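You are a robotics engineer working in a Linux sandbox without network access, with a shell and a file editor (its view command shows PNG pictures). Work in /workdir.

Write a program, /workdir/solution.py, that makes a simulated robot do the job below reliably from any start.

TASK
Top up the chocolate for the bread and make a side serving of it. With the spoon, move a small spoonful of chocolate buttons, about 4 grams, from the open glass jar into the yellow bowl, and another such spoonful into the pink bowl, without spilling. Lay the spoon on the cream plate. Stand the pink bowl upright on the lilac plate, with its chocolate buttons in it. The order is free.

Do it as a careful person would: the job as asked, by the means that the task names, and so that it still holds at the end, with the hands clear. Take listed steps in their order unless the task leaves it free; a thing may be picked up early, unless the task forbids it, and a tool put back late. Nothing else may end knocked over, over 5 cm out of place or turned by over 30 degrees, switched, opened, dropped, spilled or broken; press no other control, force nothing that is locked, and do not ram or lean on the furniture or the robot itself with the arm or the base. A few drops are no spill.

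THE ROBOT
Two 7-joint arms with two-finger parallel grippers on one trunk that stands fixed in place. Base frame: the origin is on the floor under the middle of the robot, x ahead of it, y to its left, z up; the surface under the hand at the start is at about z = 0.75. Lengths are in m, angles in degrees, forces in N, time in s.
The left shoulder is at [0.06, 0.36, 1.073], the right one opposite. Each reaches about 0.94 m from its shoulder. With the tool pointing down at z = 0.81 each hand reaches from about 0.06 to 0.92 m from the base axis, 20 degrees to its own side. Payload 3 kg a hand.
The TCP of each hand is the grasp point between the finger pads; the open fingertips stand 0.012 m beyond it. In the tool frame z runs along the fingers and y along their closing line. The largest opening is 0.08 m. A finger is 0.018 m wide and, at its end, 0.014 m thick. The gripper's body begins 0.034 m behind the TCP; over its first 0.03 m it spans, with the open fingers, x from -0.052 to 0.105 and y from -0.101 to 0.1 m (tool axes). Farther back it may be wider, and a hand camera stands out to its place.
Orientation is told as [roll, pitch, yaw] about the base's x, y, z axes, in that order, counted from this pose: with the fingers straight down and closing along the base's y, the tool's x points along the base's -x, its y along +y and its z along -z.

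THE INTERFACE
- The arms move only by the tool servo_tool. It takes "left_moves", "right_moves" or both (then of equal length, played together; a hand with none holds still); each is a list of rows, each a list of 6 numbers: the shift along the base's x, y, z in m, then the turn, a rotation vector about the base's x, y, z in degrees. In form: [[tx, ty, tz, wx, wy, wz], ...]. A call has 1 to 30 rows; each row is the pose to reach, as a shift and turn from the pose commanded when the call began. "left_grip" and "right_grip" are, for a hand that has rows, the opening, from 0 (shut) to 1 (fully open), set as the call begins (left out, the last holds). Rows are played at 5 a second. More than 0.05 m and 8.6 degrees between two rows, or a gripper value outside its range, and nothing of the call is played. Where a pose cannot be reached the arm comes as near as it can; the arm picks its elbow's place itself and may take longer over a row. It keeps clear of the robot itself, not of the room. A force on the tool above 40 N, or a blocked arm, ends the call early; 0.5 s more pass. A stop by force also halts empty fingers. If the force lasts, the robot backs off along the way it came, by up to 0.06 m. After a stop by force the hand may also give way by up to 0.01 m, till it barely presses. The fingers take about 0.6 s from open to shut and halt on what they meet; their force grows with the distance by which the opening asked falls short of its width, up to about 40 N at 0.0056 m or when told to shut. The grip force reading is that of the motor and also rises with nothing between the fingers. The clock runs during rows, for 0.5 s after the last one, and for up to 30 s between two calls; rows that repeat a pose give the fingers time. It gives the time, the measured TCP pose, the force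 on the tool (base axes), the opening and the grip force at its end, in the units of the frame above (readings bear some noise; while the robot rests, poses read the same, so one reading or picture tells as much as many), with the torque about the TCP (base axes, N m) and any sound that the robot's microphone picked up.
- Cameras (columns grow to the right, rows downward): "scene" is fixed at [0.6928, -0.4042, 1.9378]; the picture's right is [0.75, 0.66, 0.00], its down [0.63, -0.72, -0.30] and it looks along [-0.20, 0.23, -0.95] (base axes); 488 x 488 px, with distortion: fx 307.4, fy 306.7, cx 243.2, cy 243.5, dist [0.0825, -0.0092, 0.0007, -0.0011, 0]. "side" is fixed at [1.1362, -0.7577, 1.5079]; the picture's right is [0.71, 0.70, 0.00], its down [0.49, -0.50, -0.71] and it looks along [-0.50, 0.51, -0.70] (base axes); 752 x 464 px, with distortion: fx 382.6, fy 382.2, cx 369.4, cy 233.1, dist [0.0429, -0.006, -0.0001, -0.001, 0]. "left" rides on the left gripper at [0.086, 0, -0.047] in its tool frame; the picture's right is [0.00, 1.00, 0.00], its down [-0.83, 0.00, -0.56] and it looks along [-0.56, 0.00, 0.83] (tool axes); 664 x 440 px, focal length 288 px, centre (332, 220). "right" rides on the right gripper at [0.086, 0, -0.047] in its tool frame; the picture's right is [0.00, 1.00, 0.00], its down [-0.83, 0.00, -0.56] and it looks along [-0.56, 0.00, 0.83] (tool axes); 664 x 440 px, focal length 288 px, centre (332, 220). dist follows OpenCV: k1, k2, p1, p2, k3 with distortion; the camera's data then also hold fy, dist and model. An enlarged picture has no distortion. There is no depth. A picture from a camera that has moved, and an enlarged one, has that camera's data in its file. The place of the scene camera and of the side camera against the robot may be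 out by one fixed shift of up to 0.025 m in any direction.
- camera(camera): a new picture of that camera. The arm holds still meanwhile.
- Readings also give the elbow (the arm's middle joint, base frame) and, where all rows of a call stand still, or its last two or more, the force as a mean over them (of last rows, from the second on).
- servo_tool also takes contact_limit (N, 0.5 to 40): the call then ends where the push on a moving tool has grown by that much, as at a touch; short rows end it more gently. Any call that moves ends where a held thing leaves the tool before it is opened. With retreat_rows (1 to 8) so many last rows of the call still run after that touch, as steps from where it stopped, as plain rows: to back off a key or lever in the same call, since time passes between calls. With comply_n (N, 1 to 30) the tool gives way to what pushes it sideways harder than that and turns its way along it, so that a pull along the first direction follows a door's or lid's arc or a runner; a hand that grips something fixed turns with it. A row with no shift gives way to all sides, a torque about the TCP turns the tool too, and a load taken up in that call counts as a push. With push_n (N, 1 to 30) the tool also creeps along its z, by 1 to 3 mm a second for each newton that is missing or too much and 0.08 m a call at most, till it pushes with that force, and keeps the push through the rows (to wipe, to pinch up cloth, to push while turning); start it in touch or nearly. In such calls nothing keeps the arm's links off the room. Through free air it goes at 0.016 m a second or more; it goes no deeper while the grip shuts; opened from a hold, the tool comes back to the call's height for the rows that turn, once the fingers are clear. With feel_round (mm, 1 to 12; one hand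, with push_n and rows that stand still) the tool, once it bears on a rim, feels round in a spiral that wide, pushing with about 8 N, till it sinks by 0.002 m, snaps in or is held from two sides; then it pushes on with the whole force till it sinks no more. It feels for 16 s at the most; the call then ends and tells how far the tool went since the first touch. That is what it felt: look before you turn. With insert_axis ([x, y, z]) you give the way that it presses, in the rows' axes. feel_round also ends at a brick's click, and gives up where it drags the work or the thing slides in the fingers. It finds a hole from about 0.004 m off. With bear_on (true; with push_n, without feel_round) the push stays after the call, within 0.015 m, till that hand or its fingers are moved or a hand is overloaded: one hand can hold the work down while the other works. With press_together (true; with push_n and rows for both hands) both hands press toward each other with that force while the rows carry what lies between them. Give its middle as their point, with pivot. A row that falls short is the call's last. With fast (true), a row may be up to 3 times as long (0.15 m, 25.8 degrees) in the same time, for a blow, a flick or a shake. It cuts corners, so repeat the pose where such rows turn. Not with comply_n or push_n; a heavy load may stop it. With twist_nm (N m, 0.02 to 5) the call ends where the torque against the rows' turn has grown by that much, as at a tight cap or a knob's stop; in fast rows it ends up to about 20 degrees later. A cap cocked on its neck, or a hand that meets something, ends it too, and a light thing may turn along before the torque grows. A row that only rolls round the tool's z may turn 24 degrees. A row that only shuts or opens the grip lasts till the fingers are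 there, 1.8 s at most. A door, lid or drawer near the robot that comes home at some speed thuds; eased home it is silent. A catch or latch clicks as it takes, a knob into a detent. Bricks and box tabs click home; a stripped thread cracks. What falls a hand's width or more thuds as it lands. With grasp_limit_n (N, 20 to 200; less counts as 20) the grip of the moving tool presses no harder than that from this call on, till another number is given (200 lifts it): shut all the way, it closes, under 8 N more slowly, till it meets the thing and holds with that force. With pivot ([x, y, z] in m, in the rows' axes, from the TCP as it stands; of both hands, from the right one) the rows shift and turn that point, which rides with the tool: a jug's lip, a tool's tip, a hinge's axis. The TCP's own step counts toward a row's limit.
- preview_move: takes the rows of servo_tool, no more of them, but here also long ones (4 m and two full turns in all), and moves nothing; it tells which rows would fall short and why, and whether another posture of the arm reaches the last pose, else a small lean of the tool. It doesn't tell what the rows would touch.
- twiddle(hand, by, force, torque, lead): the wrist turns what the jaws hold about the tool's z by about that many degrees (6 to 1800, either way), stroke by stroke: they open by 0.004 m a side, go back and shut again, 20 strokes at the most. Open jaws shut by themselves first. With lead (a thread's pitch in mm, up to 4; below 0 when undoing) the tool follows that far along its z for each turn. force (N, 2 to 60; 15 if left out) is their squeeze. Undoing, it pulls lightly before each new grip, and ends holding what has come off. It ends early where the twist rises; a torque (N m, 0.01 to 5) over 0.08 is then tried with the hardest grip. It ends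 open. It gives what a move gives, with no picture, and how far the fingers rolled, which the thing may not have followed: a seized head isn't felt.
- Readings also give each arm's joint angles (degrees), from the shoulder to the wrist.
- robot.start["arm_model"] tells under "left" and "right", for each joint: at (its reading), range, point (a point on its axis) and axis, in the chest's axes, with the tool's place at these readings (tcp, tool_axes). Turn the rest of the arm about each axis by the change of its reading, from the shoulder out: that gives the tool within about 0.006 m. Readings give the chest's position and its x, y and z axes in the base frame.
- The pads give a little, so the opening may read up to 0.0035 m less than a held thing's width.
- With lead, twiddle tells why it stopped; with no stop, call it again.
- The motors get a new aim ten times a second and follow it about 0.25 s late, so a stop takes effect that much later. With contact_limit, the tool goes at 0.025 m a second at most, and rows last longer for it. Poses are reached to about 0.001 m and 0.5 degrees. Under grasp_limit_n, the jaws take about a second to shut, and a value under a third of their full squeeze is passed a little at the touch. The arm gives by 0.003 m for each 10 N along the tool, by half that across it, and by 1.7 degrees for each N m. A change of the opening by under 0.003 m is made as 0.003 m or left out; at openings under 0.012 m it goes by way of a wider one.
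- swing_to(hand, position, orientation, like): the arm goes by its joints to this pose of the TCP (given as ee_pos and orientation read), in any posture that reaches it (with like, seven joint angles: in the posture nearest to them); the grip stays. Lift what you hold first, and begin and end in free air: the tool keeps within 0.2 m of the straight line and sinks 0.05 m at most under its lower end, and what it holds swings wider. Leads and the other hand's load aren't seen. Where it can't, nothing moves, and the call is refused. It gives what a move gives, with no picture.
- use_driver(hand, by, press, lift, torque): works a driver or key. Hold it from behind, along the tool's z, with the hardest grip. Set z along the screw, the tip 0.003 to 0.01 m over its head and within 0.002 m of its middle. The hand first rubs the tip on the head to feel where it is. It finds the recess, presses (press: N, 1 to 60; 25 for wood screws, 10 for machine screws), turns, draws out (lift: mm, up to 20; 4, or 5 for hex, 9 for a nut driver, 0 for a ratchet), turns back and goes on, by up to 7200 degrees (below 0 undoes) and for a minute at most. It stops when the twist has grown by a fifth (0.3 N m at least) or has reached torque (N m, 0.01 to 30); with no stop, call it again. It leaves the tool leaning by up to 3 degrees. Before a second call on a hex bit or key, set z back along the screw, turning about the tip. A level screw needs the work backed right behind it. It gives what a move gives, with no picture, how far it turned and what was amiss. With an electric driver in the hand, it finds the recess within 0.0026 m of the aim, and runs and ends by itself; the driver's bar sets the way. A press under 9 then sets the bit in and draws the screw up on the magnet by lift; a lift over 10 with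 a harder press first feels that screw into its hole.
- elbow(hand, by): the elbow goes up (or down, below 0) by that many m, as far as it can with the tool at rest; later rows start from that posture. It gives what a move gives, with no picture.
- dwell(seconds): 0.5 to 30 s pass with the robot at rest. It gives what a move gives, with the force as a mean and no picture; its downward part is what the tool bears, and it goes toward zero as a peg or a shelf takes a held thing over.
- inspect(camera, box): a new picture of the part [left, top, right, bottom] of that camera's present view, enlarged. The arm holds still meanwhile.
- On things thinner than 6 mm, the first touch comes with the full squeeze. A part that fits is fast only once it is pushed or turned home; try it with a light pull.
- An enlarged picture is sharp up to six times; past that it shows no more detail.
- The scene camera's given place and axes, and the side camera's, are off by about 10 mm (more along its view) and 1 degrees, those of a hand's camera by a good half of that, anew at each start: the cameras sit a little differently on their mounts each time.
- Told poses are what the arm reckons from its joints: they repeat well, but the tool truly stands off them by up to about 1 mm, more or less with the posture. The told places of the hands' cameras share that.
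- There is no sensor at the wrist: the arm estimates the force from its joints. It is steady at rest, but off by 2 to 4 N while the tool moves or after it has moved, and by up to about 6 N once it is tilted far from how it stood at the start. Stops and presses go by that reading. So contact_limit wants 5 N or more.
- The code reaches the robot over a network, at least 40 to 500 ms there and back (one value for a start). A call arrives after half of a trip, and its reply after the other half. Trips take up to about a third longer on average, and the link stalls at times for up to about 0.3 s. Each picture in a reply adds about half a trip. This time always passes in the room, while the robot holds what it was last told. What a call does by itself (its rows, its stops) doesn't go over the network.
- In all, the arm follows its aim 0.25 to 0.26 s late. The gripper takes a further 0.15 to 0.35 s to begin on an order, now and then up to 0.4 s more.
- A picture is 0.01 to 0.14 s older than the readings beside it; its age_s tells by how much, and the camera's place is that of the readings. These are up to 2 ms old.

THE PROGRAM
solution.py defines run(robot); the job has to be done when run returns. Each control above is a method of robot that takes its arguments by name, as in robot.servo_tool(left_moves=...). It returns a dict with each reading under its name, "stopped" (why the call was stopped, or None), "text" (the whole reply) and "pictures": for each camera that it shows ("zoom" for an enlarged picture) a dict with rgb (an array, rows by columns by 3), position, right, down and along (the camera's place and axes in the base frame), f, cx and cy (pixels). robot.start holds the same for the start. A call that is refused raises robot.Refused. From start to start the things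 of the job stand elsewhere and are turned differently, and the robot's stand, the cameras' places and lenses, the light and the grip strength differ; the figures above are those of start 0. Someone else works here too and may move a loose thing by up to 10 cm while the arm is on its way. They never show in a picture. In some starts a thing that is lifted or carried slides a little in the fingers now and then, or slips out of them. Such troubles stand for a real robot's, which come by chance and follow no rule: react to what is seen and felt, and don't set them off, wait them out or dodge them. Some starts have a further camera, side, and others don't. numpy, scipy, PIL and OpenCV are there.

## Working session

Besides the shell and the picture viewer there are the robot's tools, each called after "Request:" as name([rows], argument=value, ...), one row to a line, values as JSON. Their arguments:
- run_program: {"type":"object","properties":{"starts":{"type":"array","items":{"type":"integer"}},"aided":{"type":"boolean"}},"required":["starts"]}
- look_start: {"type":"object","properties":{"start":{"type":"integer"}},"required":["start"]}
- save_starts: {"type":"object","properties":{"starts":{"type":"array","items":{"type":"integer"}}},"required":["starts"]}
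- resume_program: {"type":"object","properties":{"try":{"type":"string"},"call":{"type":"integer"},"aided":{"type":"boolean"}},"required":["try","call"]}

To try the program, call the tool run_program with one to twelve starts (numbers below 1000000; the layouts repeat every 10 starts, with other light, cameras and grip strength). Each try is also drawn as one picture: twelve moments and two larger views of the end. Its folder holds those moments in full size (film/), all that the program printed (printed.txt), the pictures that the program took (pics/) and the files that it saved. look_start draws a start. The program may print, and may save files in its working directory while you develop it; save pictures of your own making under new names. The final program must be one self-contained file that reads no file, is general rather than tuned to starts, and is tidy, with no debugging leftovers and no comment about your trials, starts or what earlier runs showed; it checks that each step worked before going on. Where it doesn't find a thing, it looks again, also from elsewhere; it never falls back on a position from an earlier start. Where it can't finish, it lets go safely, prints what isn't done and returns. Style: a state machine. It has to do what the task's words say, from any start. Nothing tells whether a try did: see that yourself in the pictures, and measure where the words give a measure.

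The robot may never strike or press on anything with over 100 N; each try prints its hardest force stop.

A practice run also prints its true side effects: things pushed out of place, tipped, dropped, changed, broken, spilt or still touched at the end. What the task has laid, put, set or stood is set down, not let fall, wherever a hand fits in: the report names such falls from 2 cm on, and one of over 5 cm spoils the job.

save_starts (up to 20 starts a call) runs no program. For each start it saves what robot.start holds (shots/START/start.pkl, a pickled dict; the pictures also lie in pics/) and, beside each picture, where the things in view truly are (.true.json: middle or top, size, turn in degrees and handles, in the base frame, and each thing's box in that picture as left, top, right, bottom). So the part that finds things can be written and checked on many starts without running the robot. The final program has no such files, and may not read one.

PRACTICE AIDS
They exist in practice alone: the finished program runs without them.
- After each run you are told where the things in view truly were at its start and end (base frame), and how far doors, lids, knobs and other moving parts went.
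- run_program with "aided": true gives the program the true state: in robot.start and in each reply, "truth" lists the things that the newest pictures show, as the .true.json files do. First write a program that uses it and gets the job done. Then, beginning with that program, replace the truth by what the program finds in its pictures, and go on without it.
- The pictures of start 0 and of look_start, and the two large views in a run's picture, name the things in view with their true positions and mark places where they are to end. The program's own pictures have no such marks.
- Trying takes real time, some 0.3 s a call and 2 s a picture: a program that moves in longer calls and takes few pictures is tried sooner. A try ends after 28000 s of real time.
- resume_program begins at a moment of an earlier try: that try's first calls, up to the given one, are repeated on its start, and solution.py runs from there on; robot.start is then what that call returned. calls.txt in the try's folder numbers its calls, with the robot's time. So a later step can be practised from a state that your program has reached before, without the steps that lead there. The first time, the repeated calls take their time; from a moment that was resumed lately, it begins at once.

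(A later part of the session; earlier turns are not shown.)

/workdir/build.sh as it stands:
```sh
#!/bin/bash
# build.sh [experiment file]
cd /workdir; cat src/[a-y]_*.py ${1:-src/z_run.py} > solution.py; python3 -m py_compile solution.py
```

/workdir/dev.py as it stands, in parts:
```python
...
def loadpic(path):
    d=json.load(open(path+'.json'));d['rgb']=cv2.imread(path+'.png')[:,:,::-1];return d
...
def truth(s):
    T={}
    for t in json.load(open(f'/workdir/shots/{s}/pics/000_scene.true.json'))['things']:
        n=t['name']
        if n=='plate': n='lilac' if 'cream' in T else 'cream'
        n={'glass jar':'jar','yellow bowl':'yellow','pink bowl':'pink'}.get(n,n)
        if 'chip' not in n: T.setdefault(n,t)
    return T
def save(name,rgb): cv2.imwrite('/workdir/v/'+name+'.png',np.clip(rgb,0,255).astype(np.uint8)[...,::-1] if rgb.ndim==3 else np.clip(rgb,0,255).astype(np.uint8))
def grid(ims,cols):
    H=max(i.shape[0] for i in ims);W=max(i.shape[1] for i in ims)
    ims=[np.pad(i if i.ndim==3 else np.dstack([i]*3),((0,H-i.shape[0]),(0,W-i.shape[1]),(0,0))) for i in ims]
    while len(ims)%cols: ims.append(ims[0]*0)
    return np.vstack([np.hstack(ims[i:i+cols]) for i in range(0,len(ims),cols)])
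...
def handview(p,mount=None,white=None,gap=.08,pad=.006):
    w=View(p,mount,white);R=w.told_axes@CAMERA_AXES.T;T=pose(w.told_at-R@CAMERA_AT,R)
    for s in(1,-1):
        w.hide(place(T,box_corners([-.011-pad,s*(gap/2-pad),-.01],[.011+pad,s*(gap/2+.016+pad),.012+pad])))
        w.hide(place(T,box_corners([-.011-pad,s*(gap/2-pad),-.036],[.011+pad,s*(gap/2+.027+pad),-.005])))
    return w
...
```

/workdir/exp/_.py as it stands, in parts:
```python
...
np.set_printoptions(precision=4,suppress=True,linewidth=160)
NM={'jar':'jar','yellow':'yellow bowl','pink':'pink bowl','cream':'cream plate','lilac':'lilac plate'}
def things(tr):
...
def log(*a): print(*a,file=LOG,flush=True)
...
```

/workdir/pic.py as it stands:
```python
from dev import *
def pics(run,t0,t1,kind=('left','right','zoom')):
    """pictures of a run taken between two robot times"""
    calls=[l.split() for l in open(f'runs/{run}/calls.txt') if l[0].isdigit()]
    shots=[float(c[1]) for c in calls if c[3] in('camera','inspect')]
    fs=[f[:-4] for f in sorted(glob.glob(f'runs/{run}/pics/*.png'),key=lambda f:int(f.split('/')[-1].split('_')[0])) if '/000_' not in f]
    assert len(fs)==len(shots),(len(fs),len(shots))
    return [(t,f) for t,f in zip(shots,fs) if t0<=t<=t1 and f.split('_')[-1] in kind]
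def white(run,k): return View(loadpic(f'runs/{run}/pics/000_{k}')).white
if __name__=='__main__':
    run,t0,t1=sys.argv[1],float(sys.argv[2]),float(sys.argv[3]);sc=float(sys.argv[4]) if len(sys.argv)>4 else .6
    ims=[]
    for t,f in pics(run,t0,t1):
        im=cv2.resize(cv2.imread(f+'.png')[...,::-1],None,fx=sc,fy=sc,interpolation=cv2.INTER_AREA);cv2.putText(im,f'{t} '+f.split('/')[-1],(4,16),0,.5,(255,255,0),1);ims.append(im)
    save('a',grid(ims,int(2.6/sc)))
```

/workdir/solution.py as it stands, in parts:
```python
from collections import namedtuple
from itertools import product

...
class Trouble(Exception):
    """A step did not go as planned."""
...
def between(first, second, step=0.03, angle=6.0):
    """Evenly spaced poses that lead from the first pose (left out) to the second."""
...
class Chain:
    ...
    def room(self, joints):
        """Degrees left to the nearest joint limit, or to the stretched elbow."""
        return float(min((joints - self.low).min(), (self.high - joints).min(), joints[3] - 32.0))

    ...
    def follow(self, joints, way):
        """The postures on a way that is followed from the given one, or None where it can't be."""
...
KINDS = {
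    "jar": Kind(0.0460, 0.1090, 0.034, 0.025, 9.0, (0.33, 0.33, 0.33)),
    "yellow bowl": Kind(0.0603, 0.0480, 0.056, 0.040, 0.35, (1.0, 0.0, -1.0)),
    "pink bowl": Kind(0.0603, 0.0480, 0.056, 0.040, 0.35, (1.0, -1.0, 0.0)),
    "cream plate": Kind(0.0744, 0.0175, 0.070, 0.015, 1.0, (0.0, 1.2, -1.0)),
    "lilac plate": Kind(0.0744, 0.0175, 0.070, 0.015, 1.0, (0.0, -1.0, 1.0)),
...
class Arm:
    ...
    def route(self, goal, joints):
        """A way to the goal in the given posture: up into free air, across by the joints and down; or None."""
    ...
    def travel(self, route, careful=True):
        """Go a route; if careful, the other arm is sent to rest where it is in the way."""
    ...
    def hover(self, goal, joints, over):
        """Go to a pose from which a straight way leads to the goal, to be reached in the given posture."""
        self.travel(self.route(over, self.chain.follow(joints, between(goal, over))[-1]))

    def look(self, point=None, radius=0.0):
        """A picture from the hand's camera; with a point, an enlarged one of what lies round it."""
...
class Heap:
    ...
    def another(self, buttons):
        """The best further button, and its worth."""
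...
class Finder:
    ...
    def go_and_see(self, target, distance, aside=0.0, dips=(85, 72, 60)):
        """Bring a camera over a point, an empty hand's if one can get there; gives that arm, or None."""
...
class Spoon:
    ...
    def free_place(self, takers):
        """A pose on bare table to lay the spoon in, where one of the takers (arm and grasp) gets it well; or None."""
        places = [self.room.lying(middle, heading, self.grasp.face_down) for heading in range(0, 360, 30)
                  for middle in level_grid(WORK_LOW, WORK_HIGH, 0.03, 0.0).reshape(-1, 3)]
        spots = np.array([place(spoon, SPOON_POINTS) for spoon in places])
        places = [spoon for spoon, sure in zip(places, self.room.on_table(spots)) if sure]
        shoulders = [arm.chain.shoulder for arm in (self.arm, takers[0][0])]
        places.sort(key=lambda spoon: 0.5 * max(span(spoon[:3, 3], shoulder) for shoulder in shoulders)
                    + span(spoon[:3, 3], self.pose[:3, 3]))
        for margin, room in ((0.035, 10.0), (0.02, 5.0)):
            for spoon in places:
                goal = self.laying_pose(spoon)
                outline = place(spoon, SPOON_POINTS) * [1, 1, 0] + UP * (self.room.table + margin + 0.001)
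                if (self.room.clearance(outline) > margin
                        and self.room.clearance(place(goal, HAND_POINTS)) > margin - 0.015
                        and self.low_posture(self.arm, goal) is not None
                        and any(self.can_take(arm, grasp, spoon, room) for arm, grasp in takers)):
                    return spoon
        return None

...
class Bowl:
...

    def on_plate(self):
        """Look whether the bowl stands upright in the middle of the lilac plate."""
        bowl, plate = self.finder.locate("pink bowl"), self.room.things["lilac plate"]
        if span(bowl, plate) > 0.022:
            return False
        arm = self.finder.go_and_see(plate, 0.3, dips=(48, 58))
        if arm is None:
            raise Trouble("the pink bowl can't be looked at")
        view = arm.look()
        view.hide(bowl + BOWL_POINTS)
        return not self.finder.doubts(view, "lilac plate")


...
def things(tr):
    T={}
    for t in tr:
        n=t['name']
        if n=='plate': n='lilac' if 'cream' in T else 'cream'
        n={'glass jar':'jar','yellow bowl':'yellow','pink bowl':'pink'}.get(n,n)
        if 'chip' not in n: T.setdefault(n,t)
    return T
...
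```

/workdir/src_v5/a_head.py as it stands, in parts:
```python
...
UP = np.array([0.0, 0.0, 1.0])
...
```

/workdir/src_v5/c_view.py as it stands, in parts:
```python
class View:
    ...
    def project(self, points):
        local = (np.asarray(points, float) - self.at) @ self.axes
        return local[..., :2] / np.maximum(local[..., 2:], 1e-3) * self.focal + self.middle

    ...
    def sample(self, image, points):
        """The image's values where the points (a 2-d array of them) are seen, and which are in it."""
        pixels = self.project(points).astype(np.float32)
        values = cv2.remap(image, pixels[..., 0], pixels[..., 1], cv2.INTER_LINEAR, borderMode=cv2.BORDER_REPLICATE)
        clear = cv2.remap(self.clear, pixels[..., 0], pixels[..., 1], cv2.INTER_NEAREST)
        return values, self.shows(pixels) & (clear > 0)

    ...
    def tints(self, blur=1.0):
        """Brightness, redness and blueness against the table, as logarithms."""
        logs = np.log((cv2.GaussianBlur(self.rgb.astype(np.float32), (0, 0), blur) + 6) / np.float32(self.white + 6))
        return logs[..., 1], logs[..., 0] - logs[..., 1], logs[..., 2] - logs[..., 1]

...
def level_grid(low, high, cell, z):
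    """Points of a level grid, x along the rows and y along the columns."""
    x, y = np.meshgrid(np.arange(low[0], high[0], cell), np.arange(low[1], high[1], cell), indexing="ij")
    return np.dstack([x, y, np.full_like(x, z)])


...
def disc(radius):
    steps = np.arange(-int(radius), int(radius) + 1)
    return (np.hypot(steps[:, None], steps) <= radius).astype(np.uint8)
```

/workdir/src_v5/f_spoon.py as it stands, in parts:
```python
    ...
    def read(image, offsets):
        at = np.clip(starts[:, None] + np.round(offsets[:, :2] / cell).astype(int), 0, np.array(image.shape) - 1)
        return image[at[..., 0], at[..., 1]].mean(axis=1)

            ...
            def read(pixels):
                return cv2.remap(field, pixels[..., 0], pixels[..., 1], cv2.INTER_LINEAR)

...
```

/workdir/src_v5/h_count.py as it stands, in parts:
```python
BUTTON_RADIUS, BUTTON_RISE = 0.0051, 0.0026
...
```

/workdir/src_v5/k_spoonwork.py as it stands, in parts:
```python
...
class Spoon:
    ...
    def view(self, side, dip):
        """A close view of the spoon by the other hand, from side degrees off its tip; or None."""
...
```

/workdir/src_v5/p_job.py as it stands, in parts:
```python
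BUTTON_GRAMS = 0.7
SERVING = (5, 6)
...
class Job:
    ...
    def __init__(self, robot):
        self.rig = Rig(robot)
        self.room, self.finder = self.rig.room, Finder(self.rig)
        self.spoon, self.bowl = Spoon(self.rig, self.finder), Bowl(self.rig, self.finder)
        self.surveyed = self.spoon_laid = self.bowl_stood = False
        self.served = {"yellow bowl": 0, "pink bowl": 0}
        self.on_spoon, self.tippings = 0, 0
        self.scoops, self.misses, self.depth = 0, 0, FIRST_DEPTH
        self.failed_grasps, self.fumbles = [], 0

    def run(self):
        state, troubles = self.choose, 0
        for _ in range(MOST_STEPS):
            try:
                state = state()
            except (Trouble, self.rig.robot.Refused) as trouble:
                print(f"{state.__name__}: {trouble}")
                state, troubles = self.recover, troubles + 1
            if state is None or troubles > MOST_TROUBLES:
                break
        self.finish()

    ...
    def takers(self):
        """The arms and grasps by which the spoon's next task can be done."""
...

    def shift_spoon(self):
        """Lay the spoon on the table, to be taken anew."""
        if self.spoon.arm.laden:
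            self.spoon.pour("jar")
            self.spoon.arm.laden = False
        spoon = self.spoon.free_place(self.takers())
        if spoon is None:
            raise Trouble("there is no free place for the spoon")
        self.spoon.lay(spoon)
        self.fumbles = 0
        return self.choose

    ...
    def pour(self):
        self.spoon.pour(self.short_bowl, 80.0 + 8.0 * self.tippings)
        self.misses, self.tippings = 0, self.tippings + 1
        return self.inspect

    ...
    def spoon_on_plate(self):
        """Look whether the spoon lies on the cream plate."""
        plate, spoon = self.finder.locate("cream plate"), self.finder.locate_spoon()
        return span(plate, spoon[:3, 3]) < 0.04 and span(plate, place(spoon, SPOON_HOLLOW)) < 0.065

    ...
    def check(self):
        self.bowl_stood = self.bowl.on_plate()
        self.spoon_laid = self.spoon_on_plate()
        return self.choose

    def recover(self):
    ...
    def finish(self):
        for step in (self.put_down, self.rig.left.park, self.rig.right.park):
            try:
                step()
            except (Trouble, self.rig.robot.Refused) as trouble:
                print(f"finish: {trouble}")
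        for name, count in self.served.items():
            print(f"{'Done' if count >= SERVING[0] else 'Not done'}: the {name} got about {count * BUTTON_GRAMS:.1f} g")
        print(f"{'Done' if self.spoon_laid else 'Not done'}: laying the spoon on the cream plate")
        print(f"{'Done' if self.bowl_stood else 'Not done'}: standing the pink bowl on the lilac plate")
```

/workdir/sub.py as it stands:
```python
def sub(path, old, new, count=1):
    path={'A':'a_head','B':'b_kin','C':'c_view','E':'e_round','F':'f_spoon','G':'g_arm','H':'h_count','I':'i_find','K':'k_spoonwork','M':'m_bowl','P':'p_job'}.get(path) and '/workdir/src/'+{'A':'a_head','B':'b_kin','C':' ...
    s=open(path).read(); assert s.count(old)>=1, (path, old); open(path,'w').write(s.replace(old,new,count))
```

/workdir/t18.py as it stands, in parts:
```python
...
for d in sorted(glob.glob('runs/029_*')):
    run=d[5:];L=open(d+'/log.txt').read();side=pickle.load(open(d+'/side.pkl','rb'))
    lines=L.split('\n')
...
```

View /workdir/v/a.png

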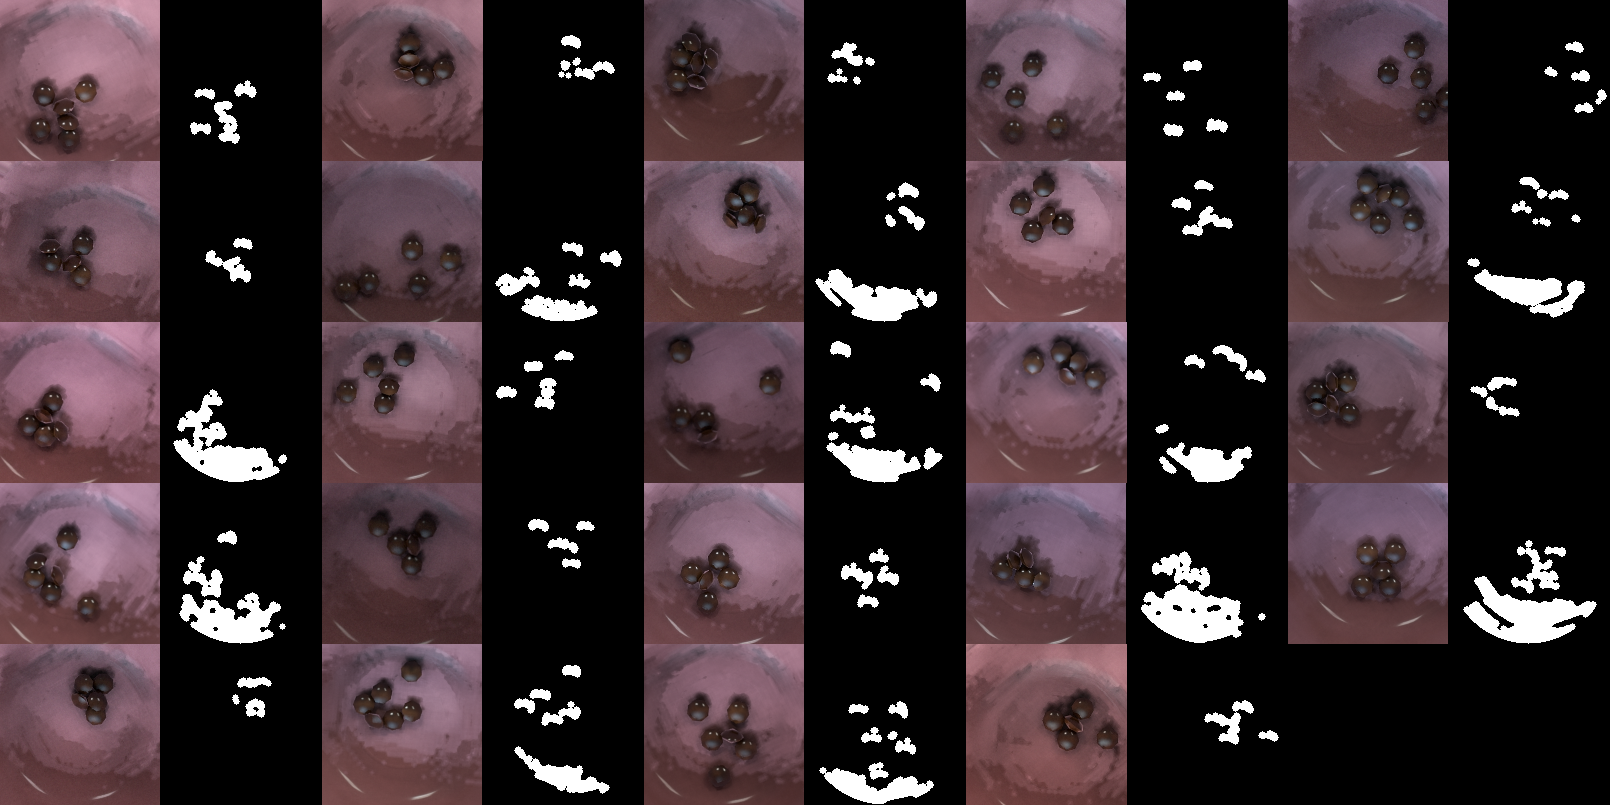

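```bash
cd /workdir && cat > t22.py <<'E'
from pic import *
def buttons_seen(view,c):
    cell=.001
    points=level_grid(c[:2]-.045,c[:2]+.045,cell,c[2]+.01)
    bright,_,blue=view.tints()
    shade,seen=view.sample(bright+blue,points)
    dark=cv2.morphologyEx(shade,cv2.MORPH_BLACKHAT,disc(0.014/cell))>.35
    m=dark&seen&(np.linalg.norm(points[...,:2]-c[:2],axis=2)<.04)
    return m.sum()*cell**2/(np.pi*BUTTON_RADIUS**2),np.hstack([view.sample(view.rgb,points)[0],np.dstack([m*255]*3)])
full=[];empty=[];ims=[];ims2=[]
for d in sorted(glob.glob('runs/030_*')+glob.glob('runs/026_*')):
    run=d[5:]
    try: P=pics(run,0,1e9,('right',))
    except Exception as e: continue
    L=open(d+'/log.txt').read().strip().split('\n')[-1];T=eval(L[:L.index('}')+1]);c=np.array(T['pink bowl'])
    c0=np.r_[truth(int(run[-3:])%10)['pink']['centre'][:2],.75]
    for cc,res,I,Q in((c,full,ims,P[::-1]),(c0,empty,ims2,[p for p in P if p[0]<70])):
        for t,f in Q:
            v=handview(loadpic(f),None,white(run,'right'))
            if np.linalg.norm(v.project(cc+UP*.048)-v.middle)<40 and np.linalg.norm(v.at-cc)<.33 and v.axes[2,2]<-.85:
                n,im=buttons_seen(v,cc);res.append(round(float(n),1));I.append(im);break
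print(full,'\n',empty);save('a',cv2.resize(grid(ims+ims2,8).astype(np.uint8),None,fx=1.2,fy=1.2))
E
python t22.py
```

```text
[7.4, 9.2, 7.3, 10.0, 6.3, 4.8, 10.8, 9.2, 10.8, 9.7, 4.4, 8.3, 11.9, 9.0, 7.3, 6.4, 7.6, 7.8, 4.0, 7.4, 8.6, 9.3, 7.8, 5.4] 
 [2.6, 2.4, 3.0, 2.3, 2.6, 3.0, 1.5, 4.1, 1.4, 4.1, 4.8, 1.1, 6.3, 2.4, 2.0, 2.3, 0.9, 1.8, 3.6, 1.7, 2.3, 2.7, 5.0]
```

View /workdir/v/a.png

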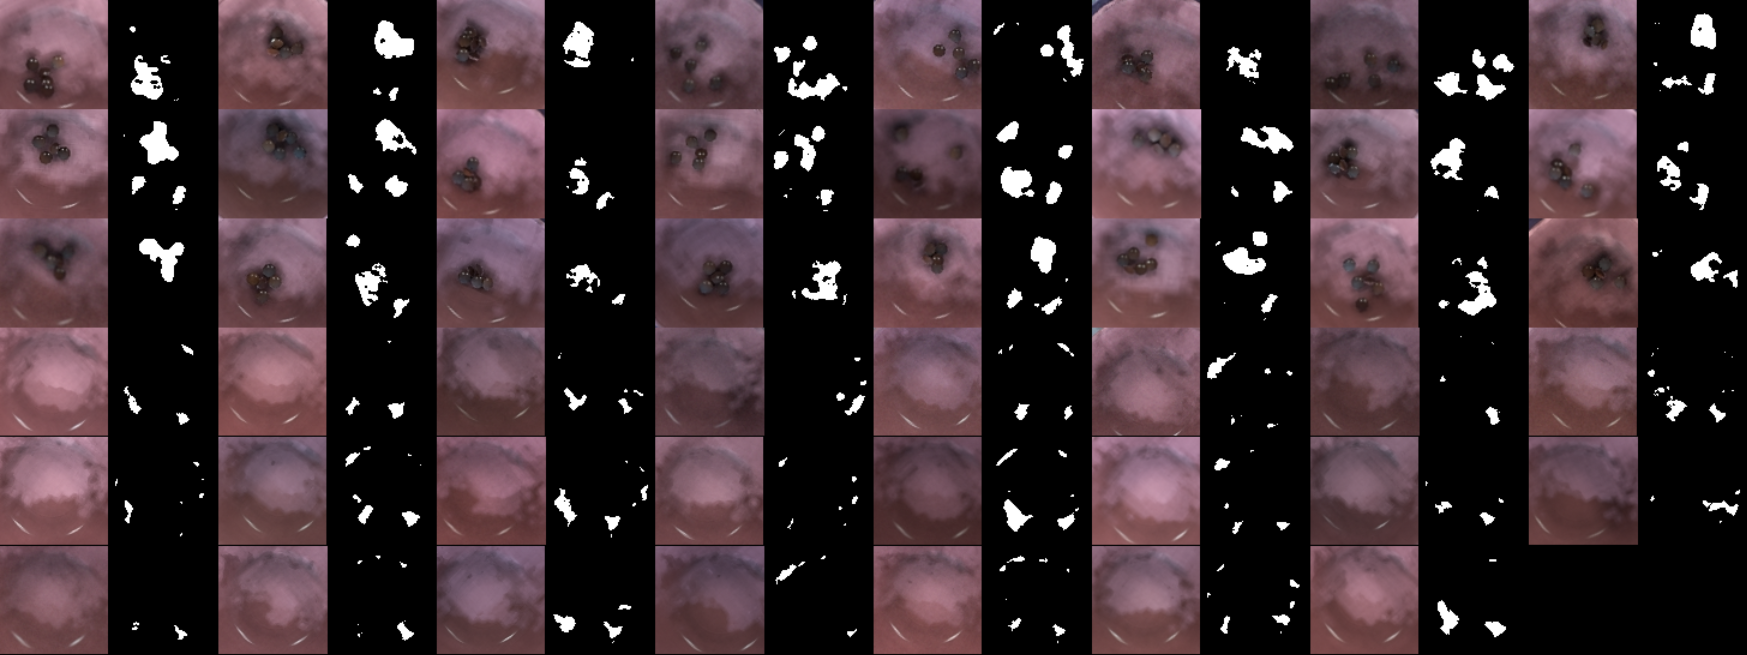

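```bash
cd /workdir && python - <<'E'
s=open('t22.py').read()
s=s.replace("bright,_,blue=view.tints()","bright,red,_=view.tints()").replace("bright+blue","bright+red").replace("cv2.morphologyEx(shade,cv2.MORPH_BLACKHAT,disc(0.014/cell))>.35","shade<ndimage.median_filter(shade,31)-TH")
for th in(.2,.25,.3):
    exec(f'TH={th}\n'+s)
E
```

```text
[8.2, 6.9, 7.2, 7.5, 6.4, 6.5, 7.6, 6.9, 6.3, 6.9, 5.5, 7.0, 8.3, 6.4, 7.1, 6.9, 7.5, 7.2, 5.3, 5.8, 6.7, 7.8, 6.3, 7.7] 
 [1.6, 1.6, 0.1, 2.0, 1.0, 1.8, 0.3, 1.3, 0.5, 1.0, 0.9, 0.5, 1.5, 1.0, 0.8, 1.6, 0.1, 1.1, 0.2, 0.7, 1.7, 1.4, 0.3]
[6.4, 5.7, 5.9, 5.8, 4.9, 4.8, 6.3, 5.7, 5.3, 5.5, 4.1, 5.7, 6.6, 4.8, 5.3, 5.1, 6.3, 5.0, 3.9, 4.5, 5.7, 6.4, 4.6, 5.2] 
 [0.9, 0.1, 0.0, 0.8, 0.6, 0.5, 0.1, 0.2, 0.2, 0.2, 0.2, 0.1, 0.6, 0.1, 0.2, 0.7, 0.0, 0.4, 0.0, 0.2, 0.8, 0.4, 0.1]
[4.9, 4.7, 4.7, 4.2, 3.7, 3.6, 5.2, 4.8, 4.4, 4.0, 3.0, 4.8, 5.2, 3.6, 3.9, 4.1, 5.2, 3.2, 2.9, 3.5, 4.8, 5.3, 3.5, 3.7] 
 [0.3, 0.0, 0.0, 0.1, 0.3, 0.1, 0.0, 0.0, 0.0, 0.1, 0.0, 0.0, 0.2, 0.0, 0.0, 0.0, 0.0, 0.0, 0.0, 0.0, 0.2, 0.1, 0.0]
```

```bash
cd /workdir && python - <<'E'
from sub import sub
sub('A','''from collections import namedtuple
''','''"""Spoons chocolate buttons from the jar into two bowls, lays the spoon on one plate and stands a bowl on another.

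Everything is found with the hands' cameras. The right hand picks the spoon up and passes it to the left one, which
scoops; the right camera counts the buttons on the spoon, and a spoonful of the wrong size goes back into the jar.
Job, at the end of the file, is the state machine. Poses are 4 x 4 matrices in the base frame, in m and degrees.
"""
from collections import namedtuple
''')
sub('G','''        self.travel(self.route(over, self.chain.follow(joints, between(goal, over))[-1]))
''','''        postures = None if joints is None else self.chain.follow(joints, between(goal, over))
        self.travel(postures and self.route(over, postures[-1]))
''')
sub('K','''        shoulders = [arm.chain.shoulder for arm in (self.arm, takers[0][0])]
''','''        shoulders = [self.arm.chain.shoulder] + [arm.chain.shoulder for arm, _ in takers[:1]]
''')
sub('M','''    def on_plate(self):''','''    def holds_buttons(self):
        """Look whether there are buttons in the standing bowl, as dark spots on its floor."""
        centre, cell = self.room.things["pink bowl"], 0.001
        arm = self.finder.go_and_see(centre + UP * KINDS["pink bowl"].height, 0.24)
        if arm is None:
            raise Trouble("the pink bowl can't be looked into")
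        view, floor = arm.look(), level_grid(centre - 0.045, centre + 0.045, cell, centre[2] + 0.01)
        bright, red, _ = view.tints()
        shade, seen = view.sample(bright + red, floor)
        inside = seen & (np.linalg.norm(floor[..., :2] - centre[:2], axis=2) < 0.04)
        dark = inside & (shade < ndimage.median_filter(shade, 31) - 0.25)
        return dark.sum() * cell ** 2 > 2 * np.pi * BUTTON_RADIUS ** 2

    def on_plate(self):''')
sub('P','''        self.surveyed = self.spoon_laid = self.bowl_stood = False
''','''        self.surveyed = self.spoon_laid = self.bowl_stood = self.buttons_kept = False
''')
sub('P','''            except (Trouble, self.rig.robot.Refused) as trouble:
                print(f"{state.__name__}: {trouble}")
''','''            except Exception as trouble:
                print(f"{state.__name__}: {trouble}")
''')
sub('P','''        for step in (self.put_down, self.rig.left.park, self.rig.right.park):
            try:
                step()
            except (Trouble, self.rig.robot.Refused) as trouble:
''','''        for step in (self.return_buttons, self.put_down, self.rig.left.park, self.rig.right.park):
            try:
                step()
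            except Exception as trouble:
''')
sub('P','''    def shift_spoon(self):
        """Lay the spoon on the table, to be taken anew."""
        if self.spoon.arm.laden:
            self.spoon.pour("jar")
            self.spoon.arm.laden = False
''','''    def return_buttons(self):
        """Tip what may be on the spoon back into the jar."""
        if self.spoon.arm and self.spoon.arm.laden:
            self.spoon.pour("jar")
            self.spoon.arm.laden = False

    def shift_spoon(self):
        """Lay the spoon on the table, to be taken anew."""
        self.return_buttons()
''')
sub('P','''        self.bowl_stood = self.bowl.on_plate()
        self.spoon_laid = self.spoon_on_plate()
''','''        self.bowl_stood = self.bowl.on_plate()
        self.buttons_kept = self.bowl.holds_buttons()
        self.spoon_laid = self.spoon_on_plate()
''')
sub('P','''        for name, count in self.served.items():
            print(f"{'Done' if count >= SERVING[0] else 'Not done'}: the {name} got about {count * BUTTON_GRAMS:.1f} g")
        print(f"{'Done' if self.spoon_laid else 'Not done'}: laying the spoon on the cream plate")
        print(f"{'Done' if self.bowl_stood else 'Not done'}: standing the pink bowl on the lilac plate")
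''','''        parts = [(count >= SERVING[0], f"a spoonful into the {name} (it got about {count * BUTTON_GRAMS:.1f} g)")
                 for name, count in self.served.items()]
        parts += [(self.spoon_laid, "the spoon on the cream plate"),
                  (self.bowl_stood and self.buttons_kept, "the pink bowl on the lilac plate, with its buttons in it")]
        for done, part in parts:
            print(f"{'Done' if done else 'Not done'}: {part}")
''')
E
sed -n '/    def check(self):/,/return self.choose/p' src/p_job.py; ./build.sh; awk 'length>120{print FILENAME": "FNR}' solution.py; python -c "import solution"; grep -n -iE "start [0-9]|trial|debug|pickle|open\(|truth|TODO" solution.py
```

```text
    def check(self):
        self.bowl_stood = self.bowl.on_plate()
        self.buttons_kept = self.bowl.holds_buttons()
        self.spoon_laid = self.spoon_on_plate()
        return self.choose
```

```bash
cd /workdir && rm -rf src_v6 && cp -r src src_v6 && cp solution.py solution_v6.txt && md5sum solution.py && tail -5 solution.py
```

```text
61064cf4270d3fefb21d29b6f2bf259a  solution.py
            print(f"{'Done' if done else 'Not done'}: {part}")


def run(robot):
    Job(robot).run()
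```

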